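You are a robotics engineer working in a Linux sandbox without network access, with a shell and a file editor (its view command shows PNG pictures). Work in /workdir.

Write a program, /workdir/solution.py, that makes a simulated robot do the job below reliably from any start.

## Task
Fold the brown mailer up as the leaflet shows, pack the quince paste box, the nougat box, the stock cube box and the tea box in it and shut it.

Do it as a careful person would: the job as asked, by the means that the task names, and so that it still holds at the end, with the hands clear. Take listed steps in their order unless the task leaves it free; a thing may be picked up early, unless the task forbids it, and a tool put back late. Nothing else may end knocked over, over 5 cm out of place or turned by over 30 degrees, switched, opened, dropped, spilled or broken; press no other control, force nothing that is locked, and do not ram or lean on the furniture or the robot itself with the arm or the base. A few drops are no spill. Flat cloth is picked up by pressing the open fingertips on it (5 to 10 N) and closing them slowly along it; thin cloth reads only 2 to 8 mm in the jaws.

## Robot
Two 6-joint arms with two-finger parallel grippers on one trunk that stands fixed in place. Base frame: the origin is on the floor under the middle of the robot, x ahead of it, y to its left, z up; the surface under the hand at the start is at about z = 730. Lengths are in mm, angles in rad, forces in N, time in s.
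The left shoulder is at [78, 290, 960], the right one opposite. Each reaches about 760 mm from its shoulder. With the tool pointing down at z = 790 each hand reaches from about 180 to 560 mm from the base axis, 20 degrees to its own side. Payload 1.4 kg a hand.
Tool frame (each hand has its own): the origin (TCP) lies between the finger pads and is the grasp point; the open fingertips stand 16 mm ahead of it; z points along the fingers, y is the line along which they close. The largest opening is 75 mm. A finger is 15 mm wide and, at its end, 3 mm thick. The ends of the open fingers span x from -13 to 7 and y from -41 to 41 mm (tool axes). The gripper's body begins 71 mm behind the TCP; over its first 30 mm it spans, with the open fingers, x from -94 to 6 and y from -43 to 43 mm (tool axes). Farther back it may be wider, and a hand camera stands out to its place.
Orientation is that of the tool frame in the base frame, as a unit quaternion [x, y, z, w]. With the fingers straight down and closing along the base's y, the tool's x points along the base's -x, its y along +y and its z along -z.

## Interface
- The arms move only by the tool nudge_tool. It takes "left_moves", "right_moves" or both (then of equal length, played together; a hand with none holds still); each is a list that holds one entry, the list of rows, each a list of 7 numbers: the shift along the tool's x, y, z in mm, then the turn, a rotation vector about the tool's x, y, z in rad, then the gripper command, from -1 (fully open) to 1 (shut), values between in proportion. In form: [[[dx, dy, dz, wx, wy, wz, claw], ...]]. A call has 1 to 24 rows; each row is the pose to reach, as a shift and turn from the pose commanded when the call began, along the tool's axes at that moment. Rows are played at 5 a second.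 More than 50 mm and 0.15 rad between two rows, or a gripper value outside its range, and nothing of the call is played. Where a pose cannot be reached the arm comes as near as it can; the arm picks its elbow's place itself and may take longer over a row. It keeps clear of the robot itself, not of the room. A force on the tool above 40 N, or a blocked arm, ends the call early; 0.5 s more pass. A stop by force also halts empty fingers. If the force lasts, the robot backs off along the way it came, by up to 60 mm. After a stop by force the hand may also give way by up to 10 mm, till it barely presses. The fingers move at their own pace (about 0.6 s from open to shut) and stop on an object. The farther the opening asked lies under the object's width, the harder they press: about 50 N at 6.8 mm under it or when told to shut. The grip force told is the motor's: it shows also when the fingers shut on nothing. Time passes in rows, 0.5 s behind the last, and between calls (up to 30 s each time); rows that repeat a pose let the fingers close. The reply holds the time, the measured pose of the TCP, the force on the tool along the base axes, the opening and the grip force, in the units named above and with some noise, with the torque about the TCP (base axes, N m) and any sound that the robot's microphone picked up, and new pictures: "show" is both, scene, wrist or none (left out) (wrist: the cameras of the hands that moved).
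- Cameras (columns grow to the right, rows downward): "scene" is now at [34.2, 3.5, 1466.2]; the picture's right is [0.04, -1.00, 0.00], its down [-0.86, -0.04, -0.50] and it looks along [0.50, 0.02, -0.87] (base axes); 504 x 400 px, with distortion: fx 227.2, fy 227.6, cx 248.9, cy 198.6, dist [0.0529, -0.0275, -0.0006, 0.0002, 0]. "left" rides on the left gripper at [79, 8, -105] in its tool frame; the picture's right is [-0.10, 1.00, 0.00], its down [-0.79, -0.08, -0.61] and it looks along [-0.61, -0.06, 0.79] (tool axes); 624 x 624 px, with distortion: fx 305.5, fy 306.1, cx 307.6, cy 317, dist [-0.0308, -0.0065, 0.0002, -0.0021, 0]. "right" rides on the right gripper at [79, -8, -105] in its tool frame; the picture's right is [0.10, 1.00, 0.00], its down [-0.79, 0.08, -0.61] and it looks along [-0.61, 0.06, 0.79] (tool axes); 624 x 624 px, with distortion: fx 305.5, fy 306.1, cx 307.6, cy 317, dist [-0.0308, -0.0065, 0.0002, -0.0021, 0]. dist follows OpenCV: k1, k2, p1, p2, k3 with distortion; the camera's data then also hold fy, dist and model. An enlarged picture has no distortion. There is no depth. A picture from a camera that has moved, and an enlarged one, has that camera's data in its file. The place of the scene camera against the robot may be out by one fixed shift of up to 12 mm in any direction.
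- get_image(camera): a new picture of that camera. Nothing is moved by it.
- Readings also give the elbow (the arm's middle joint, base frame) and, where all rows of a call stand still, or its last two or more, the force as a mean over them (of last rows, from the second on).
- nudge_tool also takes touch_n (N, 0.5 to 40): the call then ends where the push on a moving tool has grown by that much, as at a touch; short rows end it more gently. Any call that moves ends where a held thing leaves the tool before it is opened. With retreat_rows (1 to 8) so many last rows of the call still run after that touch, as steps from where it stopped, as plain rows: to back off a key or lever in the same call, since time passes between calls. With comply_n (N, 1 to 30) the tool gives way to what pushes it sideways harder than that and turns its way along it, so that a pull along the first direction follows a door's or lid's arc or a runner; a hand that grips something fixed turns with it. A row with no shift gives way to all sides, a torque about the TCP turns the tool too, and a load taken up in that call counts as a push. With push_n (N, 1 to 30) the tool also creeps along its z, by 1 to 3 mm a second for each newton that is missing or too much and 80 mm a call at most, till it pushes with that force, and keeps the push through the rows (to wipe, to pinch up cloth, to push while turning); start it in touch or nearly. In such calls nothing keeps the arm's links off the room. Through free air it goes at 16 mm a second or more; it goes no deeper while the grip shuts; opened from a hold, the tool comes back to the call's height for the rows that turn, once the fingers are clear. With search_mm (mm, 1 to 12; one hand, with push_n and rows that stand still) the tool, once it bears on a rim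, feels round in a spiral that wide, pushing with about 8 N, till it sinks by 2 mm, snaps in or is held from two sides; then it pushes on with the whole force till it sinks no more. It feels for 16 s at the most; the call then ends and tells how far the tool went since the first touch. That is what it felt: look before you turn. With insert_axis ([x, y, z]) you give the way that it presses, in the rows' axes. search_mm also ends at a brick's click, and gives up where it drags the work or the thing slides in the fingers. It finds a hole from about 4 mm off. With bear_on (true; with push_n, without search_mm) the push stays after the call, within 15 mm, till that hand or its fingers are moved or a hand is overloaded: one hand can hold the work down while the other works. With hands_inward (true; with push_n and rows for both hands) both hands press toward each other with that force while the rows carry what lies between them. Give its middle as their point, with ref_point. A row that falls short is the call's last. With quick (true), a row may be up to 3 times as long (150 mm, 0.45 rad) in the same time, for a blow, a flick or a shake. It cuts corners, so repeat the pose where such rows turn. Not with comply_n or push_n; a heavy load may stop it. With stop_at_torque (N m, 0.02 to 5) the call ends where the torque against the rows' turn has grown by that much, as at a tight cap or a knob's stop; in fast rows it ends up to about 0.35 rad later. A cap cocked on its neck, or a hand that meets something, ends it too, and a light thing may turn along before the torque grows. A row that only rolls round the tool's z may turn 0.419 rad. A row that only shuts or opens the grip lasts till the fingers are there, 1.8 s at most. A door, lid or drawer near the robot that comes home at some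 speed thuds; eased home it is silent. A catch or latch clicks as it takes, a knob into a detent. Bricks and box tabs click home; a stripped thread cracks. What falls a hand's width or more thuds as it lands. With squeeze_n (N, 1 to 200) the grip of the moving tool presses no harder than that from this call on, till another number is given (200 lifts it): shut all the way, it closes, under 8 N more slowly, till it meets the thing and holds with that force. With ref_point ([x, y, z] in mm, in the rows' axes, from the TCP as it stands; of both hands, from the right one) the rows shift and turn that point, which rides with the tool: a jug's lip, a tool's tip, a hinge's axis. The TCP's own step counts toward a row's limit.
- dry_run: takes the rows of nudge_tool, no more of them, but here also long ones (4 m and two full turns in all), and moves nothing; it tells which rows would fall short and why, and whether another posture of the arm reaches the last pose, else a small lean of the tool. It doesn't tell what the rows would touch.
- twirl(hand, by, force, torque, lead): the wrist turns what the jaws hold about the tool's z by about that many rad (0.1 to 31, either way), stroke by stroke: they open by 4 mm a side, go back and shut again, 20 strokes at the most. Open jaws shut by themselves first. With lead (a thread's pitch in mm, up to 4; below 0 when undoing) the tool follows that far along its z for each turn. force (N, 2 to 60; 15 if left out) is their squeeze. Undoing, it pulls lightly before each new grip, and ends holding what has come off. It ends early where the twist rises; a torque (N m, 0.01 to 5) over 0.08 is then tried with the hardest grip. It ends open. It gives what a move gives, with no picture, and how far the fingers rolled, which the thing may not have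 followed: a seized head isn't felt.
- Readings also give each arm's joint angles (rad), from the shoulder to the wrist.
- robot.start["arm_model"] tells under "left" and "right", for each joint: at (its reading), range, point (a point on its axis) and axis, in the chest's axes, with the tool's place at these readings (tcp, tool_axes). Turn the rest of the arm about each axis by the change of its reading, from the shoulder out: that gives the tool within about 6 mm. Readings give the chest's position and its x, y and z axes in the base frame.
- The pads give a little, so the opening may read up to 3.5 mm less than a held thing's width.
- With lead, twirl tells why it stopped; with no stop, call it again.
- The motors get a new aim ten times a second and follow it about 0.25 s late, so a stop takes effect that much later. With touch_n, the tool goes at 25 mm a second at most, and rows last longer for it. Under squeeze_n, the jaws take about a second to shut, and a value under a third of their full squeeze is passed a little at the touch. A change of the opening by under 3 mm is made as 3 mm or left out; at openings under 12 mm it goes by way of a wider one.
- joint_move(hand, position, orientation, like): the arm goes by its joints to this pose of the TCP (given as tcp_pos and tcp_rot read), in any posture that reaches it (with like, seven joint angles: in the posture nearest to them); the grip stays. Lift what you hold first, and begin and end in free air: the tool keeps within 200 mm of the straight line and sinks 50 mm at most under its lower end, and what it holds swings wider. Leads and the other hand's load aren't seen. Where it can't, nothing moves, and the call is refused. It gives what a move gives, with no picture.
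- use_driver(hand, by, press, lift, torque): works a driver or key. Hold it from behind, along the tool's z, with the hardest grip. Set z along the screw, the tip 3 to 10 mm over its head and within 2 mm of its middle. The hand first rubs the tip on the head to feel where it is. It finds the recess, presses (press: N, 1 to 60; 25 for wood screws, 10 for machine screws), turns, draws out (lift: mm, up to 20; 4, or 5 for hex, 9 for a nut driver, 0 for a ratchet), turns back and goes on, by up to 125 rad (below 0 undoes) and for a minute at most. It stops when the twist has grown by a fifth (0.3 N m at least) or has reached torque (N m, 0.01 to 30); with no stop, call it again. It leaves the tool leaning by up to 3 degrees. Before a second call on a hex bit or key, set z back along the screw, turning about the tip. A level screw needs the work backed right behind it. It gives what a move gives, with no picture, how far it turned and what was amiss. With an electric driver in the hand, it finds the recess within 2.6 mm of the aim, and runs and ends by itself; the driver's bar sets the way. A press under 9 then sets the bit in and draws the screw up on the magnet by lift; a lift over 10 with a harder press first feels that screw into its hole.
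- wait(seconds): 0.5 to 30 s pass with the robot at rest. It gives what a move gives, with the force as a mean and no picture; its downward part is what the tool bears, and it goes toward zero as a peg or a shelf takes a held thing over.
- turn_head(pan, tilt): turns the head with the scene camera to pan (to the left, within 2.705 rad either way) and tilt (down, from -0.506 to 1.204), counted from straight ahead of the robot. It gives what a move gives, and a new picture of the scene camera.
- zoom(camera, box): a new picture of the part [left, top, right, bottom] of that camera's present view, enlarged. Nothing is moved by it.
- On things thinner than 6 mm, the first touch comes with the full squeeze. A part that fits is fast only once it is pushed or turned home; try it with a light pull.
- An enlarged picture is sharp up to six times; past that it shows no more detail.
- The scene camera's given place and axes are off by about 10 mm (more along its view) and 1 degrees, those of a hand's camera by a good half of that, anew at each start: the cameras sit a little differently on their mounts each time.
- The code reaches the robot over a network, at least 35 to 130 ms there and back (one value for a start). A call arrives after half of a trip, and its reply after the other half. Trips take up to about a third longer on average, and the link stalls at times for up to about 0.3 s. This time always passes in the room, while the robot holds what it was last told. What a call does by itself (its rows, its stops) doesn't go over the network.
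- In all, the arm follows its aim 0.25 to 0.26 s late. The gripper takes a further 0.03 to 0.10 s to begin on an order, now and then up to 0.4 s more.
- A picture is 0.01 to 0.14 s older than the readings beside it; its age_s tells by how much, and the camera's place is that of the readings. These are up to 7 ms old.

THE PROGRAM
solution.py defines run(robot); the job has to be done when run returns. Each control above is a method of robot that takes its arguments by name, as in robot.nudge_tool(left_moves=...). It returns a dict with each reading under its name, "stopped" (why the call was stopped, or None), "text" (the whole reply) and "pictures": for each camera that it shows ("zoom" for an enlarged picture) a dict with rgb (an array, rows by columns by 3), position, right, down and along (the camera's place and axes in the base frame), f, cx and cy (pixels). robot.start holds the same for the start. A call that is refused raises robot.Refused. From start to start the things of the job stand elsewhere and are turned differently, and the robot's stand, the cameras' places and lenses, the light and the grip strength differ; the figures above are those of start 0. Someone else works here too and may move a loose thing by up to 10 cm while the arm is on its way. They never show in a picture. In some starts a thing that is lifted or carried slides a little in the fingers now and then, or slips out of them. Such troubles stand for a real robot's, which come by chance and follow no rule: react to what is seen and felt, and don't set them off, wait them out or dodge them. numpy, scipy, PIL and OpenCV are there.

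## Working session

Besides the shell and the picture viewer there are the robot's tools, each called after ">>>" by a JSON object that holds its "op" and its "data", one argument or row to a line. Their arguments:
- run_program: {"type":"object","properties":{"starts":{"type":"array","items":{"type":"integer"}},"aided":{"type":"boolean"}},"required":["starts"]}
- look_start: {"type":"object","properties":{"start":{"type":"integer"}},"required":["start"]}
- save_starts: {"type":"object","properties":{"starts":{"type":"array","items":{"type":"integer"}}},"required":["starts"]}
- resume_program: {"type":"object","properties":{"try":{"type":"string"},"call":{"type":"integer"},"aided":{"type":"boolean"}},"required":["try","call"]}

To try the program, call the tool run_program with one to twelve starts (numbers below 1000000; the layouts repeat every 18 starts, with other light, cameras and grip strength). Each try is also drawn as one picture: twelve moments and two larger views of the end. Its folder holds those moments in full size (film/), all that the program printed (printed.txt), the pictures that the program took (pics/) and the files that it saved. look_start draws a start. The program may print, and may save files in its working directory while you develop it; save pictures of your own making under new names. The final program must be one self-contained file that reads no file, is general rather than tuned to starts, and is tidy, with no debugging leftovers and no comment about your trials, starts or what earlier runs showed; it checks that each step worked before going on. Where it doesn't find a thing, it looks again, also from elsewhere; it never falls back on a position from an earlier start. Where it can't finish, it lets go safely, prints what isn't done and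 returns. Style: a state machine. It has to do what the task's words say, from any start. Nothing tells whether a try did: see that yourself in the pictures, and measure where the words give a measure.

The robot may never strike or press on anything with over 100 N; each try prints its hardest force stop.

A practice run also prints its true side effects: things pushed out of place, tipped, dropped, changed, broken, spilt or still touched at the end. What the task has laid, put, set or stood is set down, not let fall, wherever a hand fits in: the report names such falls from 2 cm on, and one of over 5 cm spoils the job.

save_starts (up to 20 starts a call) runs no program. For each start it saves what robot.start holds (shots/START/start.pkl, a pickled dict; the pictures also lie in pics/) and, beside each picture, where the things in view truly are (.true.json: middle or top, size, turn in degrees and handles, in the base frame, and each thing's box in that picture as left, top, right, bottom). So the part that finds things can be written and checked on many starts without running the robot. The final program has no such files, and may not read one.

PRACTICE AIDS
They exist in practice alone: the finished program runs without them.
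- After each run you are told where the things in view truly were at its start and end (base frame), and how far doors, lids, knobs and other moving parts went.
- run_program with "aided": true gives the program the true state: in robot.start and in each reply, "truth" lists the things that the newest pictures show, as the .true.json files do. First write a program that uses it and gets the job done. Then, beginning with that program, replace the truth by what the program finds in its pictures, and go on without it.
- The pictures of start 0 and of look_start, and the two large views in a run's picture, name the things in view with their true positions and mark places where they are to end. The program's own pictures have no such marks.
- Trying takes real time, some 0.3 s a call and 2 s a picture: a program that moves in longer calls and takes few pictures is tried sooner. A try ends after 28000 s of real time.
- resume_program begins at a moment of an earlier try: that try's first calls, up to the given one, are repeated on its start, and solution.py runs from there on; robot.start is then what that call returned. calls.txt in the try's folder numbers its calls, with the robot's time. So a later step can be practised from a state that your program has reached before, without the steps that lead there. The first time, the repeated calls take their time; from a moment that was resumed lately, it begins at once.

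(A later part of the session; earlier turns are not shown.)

View /workdir/runs/182_start228/k0072_clear.jpg

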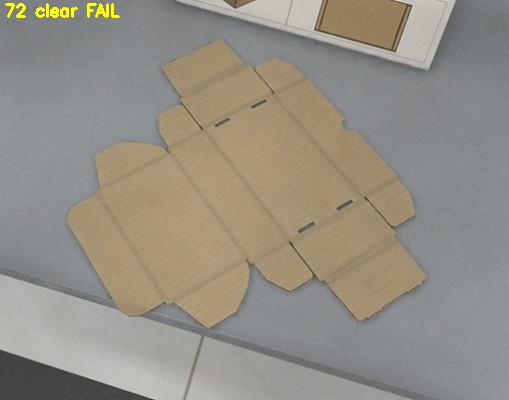

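```bash
cd /workdir/dev; sed -n 1,330p j_job.py
```

```text
# ---------------------------------------------------------------- the job

STATES = ("survey", "calibrate", "lay_out", "clear", "place",                       # getting ready
          "lift", "walls", "prop",                                                  # back wall and front wall
          "ears", "raise_side", "roll_side", "catch_side", "squeeze_side", "lock_side",     # once for each side
          "pack", "rescue",
          "wings", "tuck", "crease", "catch_lid", "shut", "press_lid",
          "recover")                                                                # after a step has failed
PLACES = {"quince paste box": (-33, 4, 0), "tea box": (33, 4, 0),           # u, v and the height of the underside
          "stock cube box": (0, 28, 19), "nougat box": (0, -21, 19)}
SHORT_OF_PLACE = {"stock cube box": 36}             # so near to the lid there is no room for the hand
WAY_IN = (((0, 0, 12),), ((0, -1, 34), (0, -8, 22), (0, -7, 15)))           # straight down, and round the box before it
CALIBRATION_POSES = ((-120, 60, 900, 0, 0, 0), (-30, 170, 850, 0, 0, 85), (-70, 190, 810, -90, 50, 0),
                     (-160, 40, 820, -20, 45, 70), (-60, -60, 830, -90, 15, -60), (-140, 0, 820, 0, 35, -50),
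                     (-30, 60, 840, -150, 25, 10), (-90, 20, 800, 0, 0, 20))        # about the blank's middle
SIDE_PANELS = (" outer", " top", " inner")
SIDE_SHAPES = ((0, 0, 0), (8, 41, 0), (50, 3, 3), (52, 46, 66), (90, 85, 95))       # in which these panels come to rest
LID_SHAPES = [{"lid": lid, "tuck": tuck}
              for lid, tuck in ((0, 0), (0, 43), (10, 75), (35, 80), (57, 80), (57, 45), (75, 95), (90, 90))]
CREASING = ((1, 45, 44, 8), (6, 50, 44, 8), (11, 56, 44, 8), (14, 62, 44, 8), (16, 68, 44, 8),      # for corner_press
            (17, 74, 43, 7), (17, 80, 42, 6), (17, 86, 41, 4), (16, 92, 40), (15, 98, 39), (14, 104, 38),
            (13, 110, 37), (12, 118, 36), (12, 126, 35))
HALF_TURNS = [flat_pose(0, 0, turn, 0) for turn in (0, math.pi)]
MIDDLE = pose(None, (*BLANK_MIDDLE, 0))
ROOMY = 390                                         # at a nearer site, a side wall swings up against the robot's plate


def turn_of(base):
    return math.degrees(wrap(yaw_of(base) + math.pi / 2))


def place_of(name):
    """The pose of a packed box in the mailer's axes."""
    u, v, w = PLACES[name]
    return flat_pose(u, v, 0 if w else math.pi / 2, HALF + w + BOXES[name][2] / 2)


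def release_place(name):
    """The pose in the mailer's axes in which the fingers have room to leave a box."""
    return shifted(place_of(name), (0, -SHORT_OF_PLACE.get(name, 0), 0))


def hand_for(box):
    return "left" if box[1, 3] > 0 else "right"


class Job(Bench):
    """The states of the job; each does its step, checks it and gives the name of the next one."""

    def __init__(self, robot):
        super().__init__(robot)
        self.first = self.second = None             # the hands in the order in which they hold the front wall
        self.side = self.site = self.work_x = None  # the second hand's side, and where the mailer is worked on
        self.calibrated, self.locked = [], []
        self.slides, self.missed = 0, Counter()     # how often the blank was slid, and the ways that did not work
        self.draws = 0                              # how often a fallen box was drawn
        self.failures, self.failed = Counter(), None
        self.lid_rest = 0                           # the angle to which the lid springs back

    # ---- getting ready

    def survey(self):
        rig = self.rig
        rig.anchor(*SIDE)
        rig.play(*[Track(arm).swing(arm.joints_for(park_pose(hand)), 75).hold(2) for hand, arm in rig.arms.items()])
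        for _ in range(2):
            base, match = spot_blank(rig.look(TABLE_TOP))
            eye, self.base, share = settle_eye(rig.look(corners(base, {}), 40), base)
            if match > 0.6 and share > 0.6:
                break
        else:
            raise Trouble("the flat mailer is not found")
        rig.eye = eye
        self.table = Table(rig.look(TABLE_TOP))
        return "calibrate"

    def calibrate(self):
        rig, hand = self.rig, next(hand for hand in SIDE if hand not in self.calibrated)
        side, views = SIDE[hand], []
        x, y = carry(self.base, MIDDLE[:3, 3])[:2]
        for dx, dy, z, azimuth, tilt, roll in CALIBRATION_POSES:
            goal = pose(tilted(side * azimuth, tilt, side * roll), (max(min(x, 440) + dx, 310), y + side * dy, z))
            if self.reachable(hand, goal, opening=75):
                views.append(self.look_from(hand, goal))
                views[-1].poses = panel_poses(self.base, {})
        self.park(hand)
        if self.locate() > 3:
            return "calibrate"
        count, scatter = calibrate(rig.arms[hand], views)
        if count < 4 or scatter > 1.8 or np.abs(rig.arms[hand].errors / ERROR_SPREAD).max() > 4.5:
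            rig.arms[hand].set_errors(np.zeros(22))
            raise Trouble(f"the {hand} hand's pictures do not agree with the mailer")
        rig.white[hand] = np.median([view.balance() for view in views], 0)
        self.calibrated.append(hand)
        return "calibrate" if len(self.calibrated) < 2 else "lay_out"

    def lay_out(self):
        """Moves the head camera's place to where the arms say it is, and chooses where to work."""
        rig = self.rig
        drift = np.mean([arm.drift() for arm in rig.arms.values()], 0) * (1, 1, 0)
        for arm in rig.arms.values():
            arm.set_errors(arm.errors - np.r_[drift, np.zeros(19)])
        rig.eye, self.base = shifted(rig.eye, -drift), shifted(self.base, -drift)
        self.table = Table(rig.look(TABLE_TOP))
        self.work_x = max(425, self.table.near + 105)
        nearer = 1 if turn_of(self.base) < 0 else -1
        self.side = max((nearer, -nearer), key=lambda side: min(self.site_at(side)[0, 3], ROOMY))
        self.first, self.second = ("left", "right")[::self.side]
        self.site = self.site_at(self.side)
        return "clear"

    def site_at(self, side):
        """Where on this side the flat mailer can lie for its first creases, clear of the leaflet."""
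        sites = [standing(x, 166 * side, -105 * side) for x in np.arange(self.work_x - 25, 365, -3)]
        return next((site for site in sites if self.table.before_leaflet(corners(site, {})) > 20), sites[-1])

    def can_come_down(self, hand, T, spare=0):
        """Whether the open hand reaches a pose from above."""
        return self.reachable(hand, T, shifted(T, UP * 45), opening=75, spare=spare)

    def packing_grasp(self, name, hand, box, spare=0):
        """The grasp by which a box that lies so can be taken up to be packed, or None."""
        grasps = [turn @ box_grasp(name, 31, 13 if PLACES[name][2] else 15) for turn in HALF_TURNS]
        return next((grasp for grasp in grasps if self.can_come_down(hand, box @ grasp, spare)), None)

    def out_of_the_way(self, name, box, spare=4):
        """Whether a box that lies so is clear of all the folding and can be packed from there."""
        balls, hand = box_balls(name, box), hand_for(box)
        swept = np.linspace(*[carry(T, MIDDLE[:3, 3]) for T in (self.base, self.site)], 8)
        return (np.abs(balls[:, 1]).min() > 395 and room_between(balls, np.c_[swept, np.full(8, 240)]) > 10
                and all(room_between(balls, other) > 30 for other in self.other_boxes(name))
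                and self.table.within(balls) > 25 and self.packing_grasp(name, hand, box, spare) is not None)

    def places_aside(self, name, hand):
        places = (flat_pose(x, y * SIDE[hand], 0, TABLE + BOXES[name][2] / 2)
                  for y in (435, 420, 465, 495, 525) for x in range(320, 610, 15))
        return (place for place in places if self.out_of_the_way(name, place, 10))

    def plan_clearing(self, name, hand, box, play=20):
        """A grasp on the box, for fingers open wider than it by so much play, and a place aside to put it, or None."""
        openings = BOXES[name][1] + np.array([0, play])
        grasps = [turn @ box_grasp(name, tilt) for tilt in (0, 15, -15, 30, -30, 42, -42, 52) for turn in HALF_TURNS]
        grasps = [G for G in grasps if self.can_come_down(hand, box @ G) and self.fits(hand, box @ G, openings, name)]
        for place in self.places_aside(name, hand) if grasps else ():
            for grasp, turn in itertools.product(grasps, HALF_TURNS):
                if self.can_come_down(hand, place @ turn @ grasp):
                    return grasp, place @ turn
        return None

    def put_aside(self, name):
        """Moves a box out of the way, or, if it cannot be taken up where it lies, toward there."""
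        hand, plan = hand_for(self.boxes[name]), []
        if not self.plan_clearing(name, hand, self.boxes[name]):
            place = next(self.places_aside(name, hand), pose(None, (420, 420 * SIDE[hand], 0)))
            self.drag(name, [hand], place[:3, 3])
            return

        def choose_grasp(box):
            plan[:] = self.plan_clearing(name, hand, box) or ()
            if not plan:
                raise Trouble(f"no grasp is found on the {name}")
            return plan[0]

        self.pick(name, hand, choose_grasp)
        self.lay_down(name, hand, *plan)

    def clear(self):
        for name in BOXES:
            self.find_box(name)
        astray = {name: box for name, box in self.boxes.items() if not self.out_of_the_way(name, box)}
        if not astray:
            return "place"
        within_reach = (name for name, box in astray.items() if self.plan_clearing(name, hand_for(box), box))
        self.put_aside(next(within_reach, min(astray)))
        return "clear"

    def plan_sliding(self):
        """The hand, side and slot by which the blank can be slid farthest toward its site, and its poses on the way."""
        turn = wrap(yaw_of(self.site) - yaw_of(self.base))
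        goal = self.site @ MIDDLE @ flat_pose(0, 0, np.clip(turn, -0.12, 0.12), 0)     # a fingertip has play in a slot
        distance, angle = gap(self.base @ MIDDLE, goal)
        shares = np.linspace(0, 1, 3 + int(max(distance, 120 * angle) / 24))
        way = [blend(self.base @ MIDDLE, goal, share) @ inv(MIDDLE) for share in shares]
        for i, base in list(enumerate(way))[1:]:
            while self.table.before_leaflet(corners(base, {})) < 15:
                way[i] = base = shifted(base, (-5, 0, 0))
        best = (0,)
        for hand, side, v, lean, flip in itertools.product(SIDE, (1, -1), (29.5, -29.5), (1, -1), (1, -1)):
            arm, keys = self.rig.arms[hand], [Frame(base, side).pose(slot_key(v, lean, flip)) for base in way]
            if self.reachable(hand, shifted(keys[0], UP * 50), keys[0], opening=14):
                q, steps = arm.solve(keys[0])[0], 0
                for key in keys[1:]:
                    raised = arm.solve(shifted(key, UP * 50), q)[1]
                    q, miss = arm.solve(key, q)
                    if max(miss, raised) > 1 or q[2] < BENT + 0.1 or arm.body_room(q, 14) < 25:
                        break
                    steps += 1
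                worth = steps / 2 ** self.missed[hand, side, (v, lean, flip)]
                best = max(best, (worth, steps, v, lean, hand, side, flip))
        if not best[0]:
            raise Trouble("no way is found to slide the flat mailer")
        _, steps, v, lean, hand, side, flip = best
        return hand, side, (v, lean, flip), way[:steps + 1]

    def at_site(self):
        distance, angle = gap(self.base, self.site)
        too_near = min(self.site[0, 3], ROOMY) - self.base[0, 3]
        return max(distance / 18, angle / 0.07, too_near / 7) < max(1, 0.25 + self.slides / 4)

    def place(self):
        self.locate()
        if self.at_site():
            return "lift"
        hand, side, slot, way = self.plan_sliding()
        self.rig.play(self.reach(hand, slot_key(*slot, w=50), 14, self.frame(hand, side)))
        if not self.undisturbed():
            return "place"
        track = self.track(hand, side).line(slot_key(*slot, w=9), step=12).hold(2).line(slot_key(*slot), step=3)
        track.press(-3 * UP, 2).line(slot_key(*slot, du=-6), slot_key(*slot, du=6), slot_key(*slot), step=3).hold(2)
        keys, track.frame = [Frame(base, side).pose(slot_key(*slot)) for base in way], Frame()
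        for A, B in zip(keys, keys[1:]):
            track.line(B, step=6, turn=0.05, force=1.5 * unit(B[:3, 3] - A[:3, 3] + 1e-6) - 3 * UP)
        self.rig.play(track.hold(2).press(SLACK, 2).line(shifted(keys[-1], UP * 50), step=15))
        self.base, self.slides = way[-1], self.slides + 1
        self.park(hand)
        self.locate()
        if gap(self.base @ MIDDLE, way[-1] @ MIDDLE)[0] > 0.6 * gap(way[0] @ MIDDLE, way[-1] @ MIDDLE)[0] + 5:
            self.missed[hand, side, slot] += 1
        return "place"

    # ---- back wall and front wall

    def lift(self):
        """One hand pins the back wall; the other pushes the front edge toward it till the base rises at its crease."""
        rig, hand = self.rig, self.first
        track = self.approach(self.second, back_pin(70), 0, self.side)
        rig.play(track.line(back_pin(11), step=15).hold(1).line(back_pin(2.6), step=3).press((0, -5, -16)).hold(1))
        if self.angles.get("base", 0) > 12:
            return "walls"

        def arc(tilt, r=165):
            return front_edge(56.5 - r * cosd(tilt), r * sind(tilt))

        track = self.approach(hand, front_edge(-123, 50), 50, self.side)
        track.line(front_edge(-119, 6), step=12).line(front_edge(-119, 0), step=3).hold(1)
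        track.line(front_edge(-104, 0), step=3).hold(1)
        track.line(front_edge(-109, 0), force=(0, 4, -1)).press((0, 10, -1), 2).hold(1)
        for tilt in np.arange(2.5, 71, 2.5):
            track.line(arc(tilt), force=base_load(tilt, 10, min(2, tilt / 7.5)))
        track.hold(2).line(arc(55), force=base_load(55, 5, 0), step=10).line(arc(40, 170), force=SLACK, step=10)
        rig.play(track.line(arc(40, 240)))
        self.angles["base"] = 20
        self.locate("base")
        if self.angles["base"] < 12:
            raise Trouble("the base has not risen")
        return "walls"

    def pinch_base(self):
        """Pinches the front wall while it is still in line with the risen base."""
        tilt = self.angles["base"] + 1
        track = self.reach(self.first, front_grip(tilt + 2, 0, 75, tilt + 2), 36, self.frame(self.first, self.side))
        self.rig.play(track.hold(1).line(front_grip(tilt, 0, 24, tilt), step=12).hold(1).hold(4, 0))
        self.check_pinch(self.first, "front wall")

    def walls(self):
        """Rolls the base over the back wall to crease that, lays it down again and creases the front wall."""
        rig, hand, pin, side = self.rig, self.first, self.second, self.side
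        if not self.hold:
            self.pinch_base()

        def roll(tilts, load):
            track = self.track(hand, side)
            for tilt in tilts:
                track.line(front_grip(tilt, 0, 24, tilt), step=12, force=front_load(tilt, base_load(tilt, *load(tilt))))
            return track.hold(1)

        def creasing(tilt):
            return min(10, tilt / 9, 21 - tilt / 10), 2.7

        rig.play(roll(np.linspace(self.angles["base"] + 5, 92, 8), creasing),
                 self.track(pin, side).press((0, -3, -9), 10))
        self.angles = {"base": 92}
        rig.play(self.track(pin, side).press((0, 0, -4), 1).line(shifted(back_pin(6), (0, 20, 0)), step=10, force=SLACK)
                 .line(shifted(back_pin(33), (-35, 140, 0))))
        self.park(pin)
        grips = {tilt: self.frame(hand, side).pose(front_grip(tilt, 0, 24, tilt)) for tilt in (138, 134, 130)}
        peak = next((tilt for tilt, grip in grips.items() if self.reachable(hand, grip)), 126)
        rig.play(roll(np.linspace(102, peak, 4), creasing).press(front_load(peak, (0, -4, -13))).hold(1))
        track = roll(np.linspace(peak - 8, 80, 6), lambda tilt: ((tilt - 80) / 7.5, (tilt - 80) / 30))
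        for tilt in range(70, -1, -10):
            moment = min(300, (80 - tilt) * 13)
            down = 2 + moment / 113 / max(cosd(tilt), 0.5)
            track.line(front_grip(80, 0, 24, tilt), step=12, force=front_load(80, -down * UP, moment))
        track.hold(1)
        for angle, moment in ((100, 300), (112, 300), (120, 300), (90, 130)):
            track.line(front_grip(angle, 0), force=front_load(angle, -6 * UP, moment)).hold(2)
        rig.play(track)
        self.check_pinch(hand, "front wall")
        self.hold, self.angles = Hold(hand, side, 0, 24), {"front": 90, "back": 65}
        self.locate("back", "lid")
        if self.angles["back"] < 52:
            raise Trouble("the back wall does not stay up")
        return "prop"

    def prop(self):
        """Bends a back ear backward as a leg, which keeps the back wall up till the first side wall holds it."""
        rig, hand, side = self.rig, self.second, self.side
        turned = [standing(self.base[0, 3], 130 * side, -60 * side), standing(self.work_x + 15, 110 * side, -35 * side)]
        self.bring(*turned)
        rig.play(self.holding(60, 10).hold(1))
        self.angles["front"] = 62
        self.locate("back", "lid")
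        start = prop_pose(0, -20)
        track = self.approach(hand, shifted(start, (35, 0, 45)), 0).line(start, step=15)
        for angle in np.linspace(0, -140, 11):
            down = np.interp(-angle, (0, 25, 60, 110), (0, 1.5, 1.5, 0))
            track.line(prop_pose(angle), force=-min(1.8, -angle / 11) * wing_push(angle) - down * UP)
        track.hold(2)
        for angle in (-120, -100, -80, -60, -45):
            track.line(prop_pose(angle), force=-max(0, (-angle - 65) / 35) * wing_push(angle))
        rig.play(track.line(shifted(prop_pose(-45), (35, 0, 45))))
        self.angles.update({hand + " back ear": -70, "back": 69})
        self.park(hand)
        self.let_go(62)
        self.angles["base"] = -3
        self.locate("base", "back", "lid")
        if self.angles["back"] < 67:
            raise Trouble("the back wall is not propped up")
```

```bash
cd /workdir/runs/182_start228; ls film pics | head -60; cat printed.txt | tail -12; sed -n 66,74p calls.txt | cut -c1-200
```

```text
film:
00_0s.png
01_13s.png
02_36s.png
03_47s.png
04_60s.png
05_79s.png
06_95s.png
07_115s.png
08_132s.png
09_150s.png
10_176s.png
11_186s.png

pics:
000_left.json
000_left.png
000_right.json
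000_right.png
000_scene.json
000_scene.png
005_zoom.json
005_zoom.png
006_zoom.json
006_zoom.png
007_zoom.json
007_zoom.png
008_left.json
008_left.png
009_left.json
009_left.png
011_left.json
011_left.png
012_left.json
012_left.png
016_left.json
016_left.png
017_left.json
017_left.png
018_left.json
018_left.png
020_left.json
020_left.png
023_zoom.json
023_zoom.png
024_right.json
024_right.png
026_right.json
026_right.png
027_right.json
027_right.png
029_right.json
029_right.png
033_right.json
033_right.png
034_right.json
034_right.png
035_right.json
035_right.png
038_zoom.json
recover: the box has landed on something
!! 85 recover the box has landed on something recover:2361,stop_work:2350,free:1444,set_down:1582
recover: the box has landed on something
!! 92 recover the box has landed on something recover:2361,stop_work:2350,free:1444,set_down:1582
recover: the box has landed on something
!! 99 recover the box has landed on something recover:2361,stop_work:2350,free:1444,set_down:1582
recover: the box has landed on something
!! 106 recover the box has landed on something recover:2361,stop_work:2350,free:1444,set_down:1582
recover: the box has landed on something
letting go: the box has landed on something
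letting go: the box has landed on something
Stopped at the step 'clear'. Not done: folding the mailer up, packing the quince paste box, packing the tea box, packing the stock cube box, packing the nougat box, shutting the mailer.
66 120.4 s zoom
67 124.1 s nudge_tool
68 128.6 s nudge_tool
69 129.8 s nudge_tool
70 132.3 s nudge_tool
71 134.8 s nudge_tool
72 134.9 s zoom
73 136.0 s wait
74 136.8 s joint_move
```

```bash
cd /workdir/dev; sed -n 330,854p j_job.py
```

```text
            raise Trouble("the back wall is not propped up")
        return "ears"

    # ---- ears and side walls

    def side_hand(self):
        """The hand whose side of the mailer is to be folded next."""
        return self.second if self.locked else self.first

    def fold_ear(self, hand, end):
        name, wall = (hand + " back ear", self.angles["back"]) if end > 0 else (hand + " front ear", 89)
        first, last = self.angles.get(name, 0), 175 if end > 0 else 152
        start = ear_pose(end, wall, first, 24)
        track = self.approach(hand, shifted(start, (55, 0, 55)), 0).line(start, step=15)
        for angle in np.linspace(first, last, int((last - first) / 15) + 1):
            track.line(ear_pose(end, wall, angle), force=min(1.8, (angle - first) / 11) * ear_push(end, wall, angle))
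        track.hold(2)
        for angle in (135, 115, 95, 75, 60):
            track.line(ear_pose(end, wall, angle), force=max(0, (angle - 85) / 40) * ear_push(end, wall, angle))
        self.rig.play(track.line(shifted(ear_pose(end, wall, 60), (55, 0, 55))))
        self.angles[name] = 80

    def ears(self):
        hand = self.side_hand()
        self.take_hold(OTHER[hand])
        self.bring(standing(self.work_x, 0, -8 * self.side * len(self.locked)))
        self.angles["back"] = 88 if self.locked else 80
        self.rig.play(self.holding(89, 11, 120).hold(1))
        self.locate("back", "lid")
        for end in (1, -1):
            self.fold_ear(hand, end)
        self.locate("back", "lid")
        return "raise_side"

    def raise_side(self):
        """The holding hand lifts the mailer so that a finger gets under the side wall, which then raises it."""
        rig, hand = self.rig, self.side_hand()
        angle, lift = (87, 34) if self.locked else (82, 36)
        under = shifted(side_pose(0, 0), UP * 12)
        track = self.reach(hand, shifted(under, (55, 0, 30)), 0, self.frame(hand))
        rig.play(track.line(shifted(under, (50, 0, 0)), step=15), self.holding(angle + 3, lift=lift))
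        rig.play(self.track(hand).line(under, step=12).hold(1))
        rig.play(self.track(hand).line(side_pose(20, 26), step=8),
                 self.holding(angle).press(front_load(angle, -13 * UP, 80)).hold(1))
        self.angles.update({hand + " outer": 14, hand + " top": 6, hand + " inner": 6})
        self.locate(hand + " outer", hand + " inner", "back", "lid")
        return self.stand_side(self.track(hand), 25)

    def stand_side(self, track, first):
        """With a fingertip behind the side wall, pushes that on from this angle till it is upright."""
        hand = self.side_hand()
        for outer in range(first, 91, 5):
            track.line(side_pose(outer, outer + min(14, outer - 19)), force=1.9 * side_push(outer + 20))
        self.rig.play(track.hold(1))
        self.angles.update({hand + " outer": 89, hand + " top": 7, hand + " inner": 6,
                            hand + " front ear": 90, hand + " back ear": 90})
        if not self.locked:                         # the front ear presses the base flat; the leg sets the back wall up
            self.rig.play(self.holding(95, 13, 420).hold(2))
            self.angles["back"] = 83
        self.rig.play(self.holding(88, 13, 200).hold(1))
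        self.locate("back", "lid")
        return "roll_side"

    def roll_side(self):
        """Rolls the inner wall over the ears, till the fingers stand astride the double wall."""
        track = self.track(self.side_hand())
        for inner, opening in ((120, 0), (135, 10), (150, 24), (165, 36), (180, 36)):
            track.line(side_pose(90, inner, opening), opening=opening, step=6, force=7.5 * side_push(inner))
        return self.straddle_side(track.hold(1), ((36, 53, 10, 8), (33, 46, 9, 4), (29, 36, 6, 0)))

    def straddle_side(self, track, steps):
        for opening, w, down, clear in steps:
            track.line(shifted(side_fork(opening, w), clear * U), opening=opening, force=-down * UP, step=4).hold(2)
        self.rig.play(track)
        return "squeeze_side"

    def catch_side(self):
        """Gets hold again of a side wall that has sprung back, rolled over or not."""
        hand = self.side_hand()
        outer, top, inner = (self.angles[hand + name] for name in SIDE_PANELS)
        if top + inner < 60:
            start = shifted(side_pose(outer, outer + top + inner), -15 * side_push(outer))
            track = self.approach(hand, shifted(start, (45, 0, 0)), 0).line(start, step=12)
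            return self.stand_side(track, 5 * int(outer / 5))
        start = side_lever(outer, 18, 10)
        track = self.approach(hand, shifted(start, (35, 0, 35)), 38).line(start, step=12)
        for share in np.linspace(0, 1, 9):
            angle = outer + (90 - outer) * share
            track.line(side_lever(angle, 18), step=6, force=5 * share * side_push(angle))
        return self.straddle_side(track.hold(2).line(side_lever(90, 0), turn=0.06), ((33, 43, 8, -5), (29, 36, 6, 0)))

    def squeeze_side(self):
        """Squeezes the double wall so lightly that the fingers can slide, and strokes its tabs into their slots."""
        rig, hand = self.rig, self.side_hand()
        rig.clicks = 0
        rig.play(self.track(hand).line(side_fork(25, 27, 4), opening=25, force=SLACK, step=8).hold(2))
        if rig.lag(hand)[2] > 12:
            raise Trouble(f"the fingers are not astride the {hand} side wall")
        rig.play(self.track(hand).hold(1, 0).line(side_fork(13, 24, 7), step=2).hold(5), squeeze_n=21)
        for stroke, (push, down) in enumerate([(14, 25)] + 3 * [(16, 28)]):
            if rig.clicks > 1:
                break
            if stroke == 2:
                rig.play(self.track(hand).hold(5), squeeze_n=30)
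            track = self.track(hand).press((push, 0, 0)).press((push, 1.5, -10), 2).press((push, 3.3, -down), 8)
            rig.play(track.hold(1).press(SLACK), squeeze_n=16)
        rig.play(self.track(hand).hold(3, 30).line(side_fork(26, 75)))
        self.angles.update({hand + " outer": 90, hand + " top": 85, hand + " inner": 95})
        self.park(hand)
        if self.see_side() < 80:
            raise Trouble(f"the {hand} side wall has sprung back")
        self.angles[hand + " outer"] = 90
        self.locate("back", "lid")
        return "lock_side"

    def see_side(self):
        """Finds the shape of the side wall in work; gives the angle of its outer wall."""
        names = [self.side_hand() + name for name in SIDE_PANELS]
        self.recognise([dict(zip(names, shape)) for shape in SIDE_SHAPES], names[0], "back", "lid")
        return self.angles[names[0]]

    def lock_side(self):
        """Presses on the double wall, each time nearer to its inner edge, till the fingertips feel that edge."""
        rig, hand, way, heights = self.rig, self.side_hand(), np.array([-0.1, 0.15, -1]), []
        self.approach(hand, side_top(96, 80), 0)
        for u in (96, 93, 90, 87, 84, 105, 102, 99):
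            rig.play(self.track(hand).line(side_top(u, 72)).hold(3))
            rig.correct(hand, 0.8)
            track = self.track(hand).line(side_top(u, 68)).hold(2)
            rig.play(track.line(side_top(u, 60), step=3, force=6 * way).hold(2))
            track, height = self.track(hand), rig.lag(hand)[2]
            on_top = height > max(heights, default=-5) - 2
            if on_top:
                track.press(14 * way, 2).hold(1).press(22 * way, 2).hold(3)
                heights.append(height)
            rig.play(track.press(SLACK).line(side_top(u, 80)))
            if (heights and not on_top) or rig.lag(hand)[2] < -12:
                break
        self.park(hand)
        if self.see_side() < 80 or not (heights and rig.clicks > 1 or self.failures["lock_side"]):
            raise Trouble(f"the {hand} side wall is not locked")
        self.angles.update({hand + " outer": 90, hand + " top": 89, hand + " inner": 91, "back": 88})
        self.locked.append(hand)
        if len(self.locked) == 2:
            self.bring(self.packing_site("left"))
        self.let_go(87)
        self.locate("back", "lid")
        return "ears" if len(self.locked) < 2 else "pack"

    # ---- packing

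    def packing_site(self, hand):
        """Where this hand packs the mailer: turned so that the wrist passes the lid, and with table before it."""
        return standing(max(self.work_x, self.table.near + 130), 0, 27 * SIDE[hand])

    def push_back(self, hand, tool):
        """With the front finger, pushes the box just laid in back against the back wall."""
        def finger(v, roll):
            R = rot(U * math.radians(roll)) @ (inv(self.base) @ tool)[:3, :3]
            return touching(R, (7, -np.sign(R[1, 1]) * 27.5, 16), (0, v, 28))

        track = self.track(hand, 1).line(finger(-35, 13), step=5)
        for v in range(-30, 13, 6):
            track.line(finger(v, np.interp(v, (-35, 0), (13, 25))))
        self.rig.play(track.hold(2).line(finger(-2, 25), step=5).line(shifted(finger(-2, 25), (0, -20, 70)), step=12))

    def next_box(self):
        return next((name for name in PLACES if name not in self.packed), None)

    def pack(self):
        rig, name = self.rig, self.next_box()
        if name is None:
            return "wings"
        self.locate("lid")
        self.find_box(name)
        hand, w = hand_for(self.boxes[name]), PLACES[name][2]
        if self.packing_grasp(name, hand, self.boxes[name], 2) is None:
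            self.put_aside(name)
            return "pack"
        distance, angle = gap(self.base, self.packing_site(hand))
        if (w and angle > 0.12) or distance > 30:
            self.take_hold(hand)
            self.bring(self.packing_site(hand))
            self.let_go(89)
            self.locate("lid")

        def choose_grasp(box):
            grasp = self.packing_grasp(name, hand, box)
            if grasp is None:
                raise Trouble(f"no grasp is found on the {name}")
            return grasp

        self.lay_in(name, hand, self.pick(name, hand, choose_grasp))
        self.locate("lid")
        if box_shown(rig.look(corners(self.base, self.angles)), name, self.base @ self.packed[name]) < 0.5:
            del self.packed[name]
            raise Trouble(f"the {name} does not lie in its place")
        self.in_work = None
        return "pack"

    def lay_in(self, name, hand, grasp):
        """Lays the carried box into the mailer and parks the hand."""
        rig, w = self.rig, PLACES[name][2]
        tail, place = -SIDE[hand] * U if w else slope(0), release_place(name)
        tool = min((place @ turn @ grasp for turn in HALF_TURNS), key=lambda T: T[:3, 2] @ tail)
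        for _ in range(3):
            track = self.reach(hand, shifted(self.base @ tool, UP * (72 - w)), rig.arms[hand].opening)
            rig.play(track.hold(1), carrying=True)
            self.check_grip(hand, name)
            if self.undisturbed():
                break
        tool = self.base @ tool
        rig.play(rig.track(hand).line(shifted(tool, UP * (72 - w)), step=8), carrying=True)
        self.set_down(hand, tool, np.array(WAY_IN[name == "nougat box"]) @ self.base[:3, :3].T)
        rig.play(rig.track(hand).hold(3, BOXES[name][1] + 5))
        if name in SHORT_OF_PLACE:
            self.push_back(hand, tool)
        else:
            rig.play(rig.track(hand).line(shifted(tool, UP * (75 - w)), step=12))
        self.packed[name] = place_of(name)
        self.park(hand)

    def off_others(self, name, point):
        """The shortest way to a point from another box on the table or from within the mailer's walls."""
        u, v, _ = carry(inv(self.base), point)
        ways = [(point - box[:3, 3]) * (1, 1, 0) for other, box in self.boxes.items() if other != name]
        ways += [self.base[:3, :2] @ (u - np.clip(u, -95, 95), v - np.clip(v, -56.5, 56.5))] if self.locked else []
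        return min(ways, key=np.linalg.norm)

    def may_stay(self, name, box):
        """Whether a box that has fallen into the mailer leaves room for the other boxes, the wings and the tuck."""
        box, place = inv(self.base) @ box, place_of(name)
        distance, angle = gap(like(box, place), place)
        u, v, w = box_balls(name, box)[:, :3].T
        clear_of_walls = np.abs(u).max() < 70 and -38 < v.min() < 20 and w.max() < 36
        return (distance < 8 and angle < 0.15) or (clear_of_walls and len(self.packed) == len(PLACES) - 1)

    def rescue(self):
        """Finds a box that has slipped from the fingers; takes it aside, or draws it to where it lies flat and free."""
        rig, name, sequel = self.rig, self.in_work, "pack" if self.locked else "clear"
        near, (_, width, height) = spot_box(rig.look(TABLE_TOP), name), BOXES[name]
        if near is None:
            near = carry(self.base, (0, 0, 0)) if self.locked else self.taken_at[:3, 3]
        elif np.linalg.norm(self.off_others(name, near)) > 80 and fit_box(rig.look(near, 75), name, near) is not None:
            self.in_work = None
            return sequel
        self.boxes.pop(name, None)
        on_the_left = near[1] > 0 if self.off_others(name, near).any() else carry(inv(self.base), near)[0] < 0
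        hands = list(SIDE)[::1 if on_the_left else -1]
        views = self.look_down(hands, near)
        top = spot_top(views, name, near)
        if top is None:
            self.find_box(name)
            self.in_work = None
            return sequel
        layers = round((top[2] - height - TABLE - 1) / 19)
        box = fit_box(views[0], name, np.r_[top[:2], TABLE + 1 + 19 * layers])
        self.boxes[name] = pose(None, top - UP * height / 2) if box is None else box
        for hand in hands if box is not None and self.failures["rescue"] % 2 == 0 else ():
            plan = self.plan_clearing(name, hand, box, 10)
            if plan:
                rig.play(self.reach(hand, shifted(box @ plan[0], UP * 60), width + 12).hold(2))
                self.take_up(name, hand, plan[0])
                self.lay_down(name, hand, *plan)
                return sequel
        if box is not None and self.locked and self.may_stay(name, box):
            self.packed[name], self.in_work = inv(self.base) @ self.boxes.pop(name), None
            return sequel
        self.draw_free(name, hands, top)
        return "rescue"

    def draw_free(self, name, hands, top):
        """Draws a box off what it touches; one in the mailer, which the other hand holds, toward its place there."""
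        outward, self.draws = self.off_others(name, top), self.draws + 1
        above = max(35, TABLE + 95 - top[2]) if self.locked else 35
        if outward.any():
            turns = np.array([0.5, -0.5, 1.1, -1.1, 1.5, -1.5]) * (-1) ** self.draws
            goals = [top + rot(UP * turn) @ unit(outward) * 80 for turn in turns]
            goal = max(goals, key=lambda point: min(self.table.within(point), self.table.before_leaflet(point), 60))
            self.drag(name, hands, goal, above)
            return
        rig, goal = self.rig, carry(self.base, release_place(name)[:3, 3])
        hand = self.plan_drag(name, hands, goal, above)[0]
        holder = OTHER[hand]
        track = self.approach(holder, side_fork(11, 85), 32).line(side_fork(11, 46), step=10)
        rig.play(track.hold(5, 0).press(-5 * UP), squeeze_n=15)
        self.drag(name, [hand], goal, above)
        rig.play(self.track(holder).press(SLACK).hold(3, 32).line(side_fork(11, 85)))
        self.park(holder)
        self.locate("lid")

    # ---- shutting

    def twist_wing(self, hand, first):
        """Pinches a wing and turns it about its crease, as a push on the flat wing would bend the lid instead."""
        track = self.approach(hand, wing_pinch(first, 72), 36)
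        self.rig.play(track.line(wing_pinch(first), step=12).hold(1).hold(4, 0))
        self.check_pinch(hand, "wing")
        track = self.track(hand)
        for angle in (*np.linspace(first + 6, 70, 10), 70, 58, 46, 35):
            track.line(wing_pinch(angle), force=np.r_[SLACK, -140 * UP * (len(track.rows) < 12)])
        self.rig.play(track.hold(3, 30).line(wing_pinch(35, 72)))
        self.angles[hand + " wing"] = 33

    def wings(self):
        """Folds a wing, and presses it nearly flat on the lid so that it springs back to a right angle."""
        rig, hand = self.rig, next((hand for hand in SIDE if self.angles.get(hand + " wing", 0) < 82), None)
        if hand is None:
            return "tuck"
        self.take_hold(OTHER[hand])
        name, site = hand + " wing", standing(self.work_x - 12, 0, 0)
        if gap(self.base, site)[0] > 12 or gap(self.base, site)[1] > 0.06:
            self.bring(site)
        rig.play(self.holding(89, 10, 250).hold(1))
        self.locate("lid")
        if self.angles.get(name, 0) < 30:
            self.twist_wing(hand, self.angles.get(name, 0))
        first = self.angles[name]
        track = self.approach(hand, wing_pose(first, off=18, r=72), 50).line(wing_pose(first, off=18), step=15)
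        for angle in np.linspace(first, 120, 8):
            push = min(3.6, (angle - first) / 8)
            track.line(wing_pose(angle, give=2 * push * cosd(angle)), force=push * wing_push(angle), step=8)
        for angle, opening, push in ((130, 38, 3), (142, 28, 2), (152, 20, 1), (159, 15, 0)):
            track.line(wing_pose(angle, opening, 1.5), opening=opening, force=push * wing_push(110), step=5).hold(1)
        rig.play(track.hold(3))
        track = self.track(hand).line(wing_pose(130, 42), opening=42, step=8)
        track.line(wing_pose(90, 58, 9), opening=58, step=10)
        rig.play(track.hold(1).line(shifted(wing_pose(90, 58, 9), (60, 0, 25))))
        self.angles[name] = 88
        self.park(hand)
        self.let_go(89)
        self.see_wing(name)
        if self.angles[name] < 82:
            raise Trouble(f"the {name} is not folded")
        return "wings"

    def see_wing(self, name):
        self.recognise([{name: angle} for angle in (0, 30, 60, 88)], "lid", name)

    def tuck(self):
        rig, hand = self.rig, "right"
        rig.play(self.approach(hand, tuck_pinch(0, 75), 40).line(tuck_pinch(0), step=12).hold(1).hold(4, 0))
        self.check_pinch(hand, "tuck flap")
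        track = self.track(hand).press(tuck_load(0, 0, 4), 2)
        for tuck in range(8, 89, 8):
            track.line(tuck_pinch(tuck), force=tuck_load(tuck, min(220, tuck * 20), 4, min(2.2, tuck / 10)))
        track.hold(2)
        for tuck in (76, 65, 54, 44):
            track.line(tuck_pinch(tuck), force=tuck_load(tuck, (tuck - 44) * 5, (tuck - 44) / 11))
        rig.play(track.hold(3, 40).line(tuck_pinch(44, 75)))
        self.angles["tuck"] = 43
        return "crease"

    def cornering(self, track, corner, steps):
        """Leads a track through these steps of a way to take the corner between the tuck and the lid."""
        for step in steps:
            T, opening, load = corner(*step)
            track.line(T, opening=opening, step=5, force=load)
        return track

    def crease(self):
        """Folds the tuck farther, till its corner with the lid is cradled between the fingertips."""
        start, opening, _ = corner_press(0, 43, 44, 8, 8)
        track = self.approach("right", shifted(start, UP * 20), opening).line(start, step=10)
        self.cornering(track, corner_press, CREASING)
        self.rig.play(self.cornering(track, corner_cradle, [(12, 132), (15, 132), (19, 132)]).hold(1))
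        self.angles["lid"] = 19
        return "shut"

    def see_lid(self):
        """From above, the lid hardly changes the mailer's outline: a hand's camera looks at it from the side."""
        view = self.look_from("right", self.frame("right").pose(LID_VIEW))
        self.park("right")
        starts = [(self.base, {**self.angles, **shape}) for shape in LID_SHAPES]
        self.angles = best_fit(view, starts, ("lid", "tuck"))[1]
        self.angles["lid"] = min(self.angles["lid"], 90)
        return self.angles["lid"], self.angles["tuck"]

    def catch_lid(self):
        """Cradles the corner again, with the tuck creased already; the other hand keeps the mailer from sliding."""
        self.lid_rest = lid = self.angles["lid"] = self.angles["lid"] - 2
        tuck = min(self.angles["tuck"], 95)
        if lid > 20 and self.reachable("left", self.frame("left").pose(back_stop(76, 5))):
            track = self.approach("left", back_stop(85, 45), 0).line(back_stop(76, 12), step=12)
            track.line(back_stop(66, 10), step=3)
            self.rig.play(track.hold(1).line(back_stop(66, 4), step=2).press(-8 * UP).hold(1))
        steps = [(lid, angle, np.interp(angle, (tuck, 132), (0, 1)), np.interp(lid + angle, (105, 135), (12, 0)), lid)
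                 for angle in np.linspace(tuck - 15, 132, 12)]
        start, opening, _ = corner_cradle(*steps[0])
        track = self.approach("right", shifted(start, UP * 35), opening).line(start, step=8)
        self.rig.play(self.cornering(track, corner_cradle, steps).hold(1))
        return "shut"

    def shut(self):
        """Brings the tuck's end in behind the front wall, lets it spring against that and swings the finger off it."""
        rig, hand, cradle = self.rig, "right", functools.partial(corner_cradle, rest=self.lid_rest)
        swing = [((lid - 3.5, 132), (lid, 132)) for lid in np.arange(67, self.angles["lid"] + 3, -7)[::-1]]
        self.angles.update(lid=40, tuck=85)
        if rig.lag(hand)[2] < -10:
            raise Trouble("the lid has slipped from the fingers")
        for steps in (*swing, ((69, 127, 0.8), (70, 122, 0.6)), ((70, 116, 0.5), (70, 110, 0.4))):
            rig.correct(hand)
            rig.play(self.cornering(self.track(hand), cradle, steps).hold(1))
        rig.correct(hand)
        track = self.cornering(self.track(hand), cradle, ((70, 104, 0.3), (70, 98, 0)))
        for lid, pitch in ((72, 68), (75, 82), (79, 95)):
            track.line(lid_press(lid, pitch), opening=55, step=4, force=-4 * UP).hold(2)
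        return self.press_down(track)

    def press_lid(self):
        """Comes down on a lid that is nearly shut."""
        start = lid_press(self.angles["lid"], 100)
        return self.press_down(self.approach("right", shifted(start, UP * 35), 55).line(start, step=6))

    def press_down(self, track):
        rig, shut = self.rig, lid_press(90, 100)
        track.line(lid_press(84, 100), step=4, force=-6 * UP).hold(2)
        rig.play(track.line(shut, step=4, force=-8 * UP).hold(5))
        rig.play(self.track("right").press(SLACK).line(shifted(shut, UP * 15), step=4).line(shifted(shut, UP * 110)),
                 self.track("left").press(SLACK))
        self.angles.update(lid=60, tuck=90)
        self.free("left")
        if self.see_lid()[0] < 84:
            raise Trouble("the lid does not stay shut")
        return "done"

    # ---- after a step has failed

    def stop_work(self, keep_hold=False):
        """Takes the force off both hands and frees them, the one that holds the front wall last."""
        rig = self.rig
        rig.rest(0.5)
        rig.anchor(*SIDE)
        rig.take_over()
        holder = self.hold.hand if self.hold else self.first or "left"
        self.free(OTHER[holder])
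        if not (keep_hold and self.hold and self.pinches(holder)):
            self.free(holder)

    def undone(self):
        """What is left of the job."""
        folding = ["folding the mailer up"] if len(self.locked) < 2 else []
        return folding + [f"packing the {name}" for name in PLACES if name not in self.packed] + ["shutting the mailer"]

    def recover(self):
        """Frees the hands, sees what shape the mailer has and gives the state to go on from."""
        stage = STATES.index(self.failed)
        needs_hold = STATES.index("prop") <= stage <= STATES.index("lock_side")
        self.stop_work(keep_hold=needs_hold and not self.failures["recover"])
        if self.failed in ("clear", "pack", "rescue"):
            self.locate(*self.loose)
            return "rescue" if self.in_work else "pack" if self.locked else "clear"
        if stage <= STATES.index("place"):
            if self.failed != "survey":
                self.locate()
            return self.failed
        if stage <= STATES.index("prop"):
            return self.recover_walls()
        if stage <= STATES.index("lock_side"):
            return self.recover_side()
        if self.failed == "wings":
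            for hand in SIDE:
                self.see_wing(hand + " wing")
            return "wings"
        return self.recover_lid()

    def recover_walls(self):
        leg = self.second + " back ear"
        if not self.hold:
            shapes = ((0, 0, 0), (20, 0, 0), (45, 0, 0), (65, 0, 0), (65, 0, 62), (0, 35, 62), (-2, 67, 62))
            self.recognise([dict(zip(("base", "back", "front", leg), (*shape, 0))) for shape in shapes], "base", "back")
            if self.angles["back"] > 67:
                self.angles[leg] = -70
                return "ears"
            if self.angles["front"]:
                self.angles["back"] += self.angles["base"]
                self.take_hold(self.first, (self.side, 0))
        if self.hold:
            self.locate("back", "lid")
            return "prop" if self.angles["back"] > 52 else self.tip_back()
        if self.angles["base"] < 3:
            self.angles = {}
            return "clear"
        self.angles["back"] = 0
        if self.angles["base"] > 12 and not self.at_site():
            self.pinch_base()
            self.slide(self.first, [self.site], 0)
            self.free(self.first)
            self.locate("base")
        return "lift"

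    def tip_back(self):
        """Lays a back wall that has sunk down on the table again, to crease it anew."""
        self.bring(self.site)
        tilt, track = max(self.angles["back"], 20), self.track(self.first, self.side)
        for share in np.linspace(0.2, 1, 5):
            track.line(front_grip(89 + share * (tilt - 27), 0, 24, share * tilt), step=12)
        self.rig.play(track.hold(1))
        self.angles = {"base": tilt, "front": 62}
        self.locate("base")
        return "lift"

    def recover_side(self):
        if len(self.locked) == 2:
            if self.hold:
                self.let_go(87)
            self.locate("back", "lid")
            return "pack"
        outer = self.see_side()
        if outer < 15:
            if self.hold:
                self.let_go(87 if self.locked else 62)
            return "ears"
        if not self.hold:
            self.take_hold(OTHER[self.side_hand()])
        self.rig.play(self.holding(88, 13, 200).hold(1))
        self.locate(*self.loose)
        return "catch_side" if outer < 80 else "lock_side"

    def recover_lid(self):
        self.recognise(LID_SHAPES)
        lid, tuck = self.see_lid()
        if lid < 20 and tuck < 55:
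            return "tuck" if tuck < 28 else "crease"
        return "catch_lid" if lid < 67 else "press_lid"
```

```bash
cd /workdir/runs/182_start228; python3 -c "
from PIL import Image
a=[Image.open('film/'+f) for f in ('07_115s.png','08_132s.png','09_150s.png','11_186s.png')]
print(a[0].size)
w,h=a[0].size
m=Image.new('RGB',(2*w,2*h))
for i,x in enumerate(a): m.paste(x,((i%2)*w,(i//2)*h))
m.save('/tmp/m.png')
"; ls pics | tail -12
```

```text
(640, 400)
099_zoom.json
099_zoom.png
107_zoom.json
107_zoom.png
114_zoom.json
114_zoom.png
122_zoom.json
122_zoom.png
130_zoom.json
130_zoom.png
145_zoom.json
145_zoom.png
```

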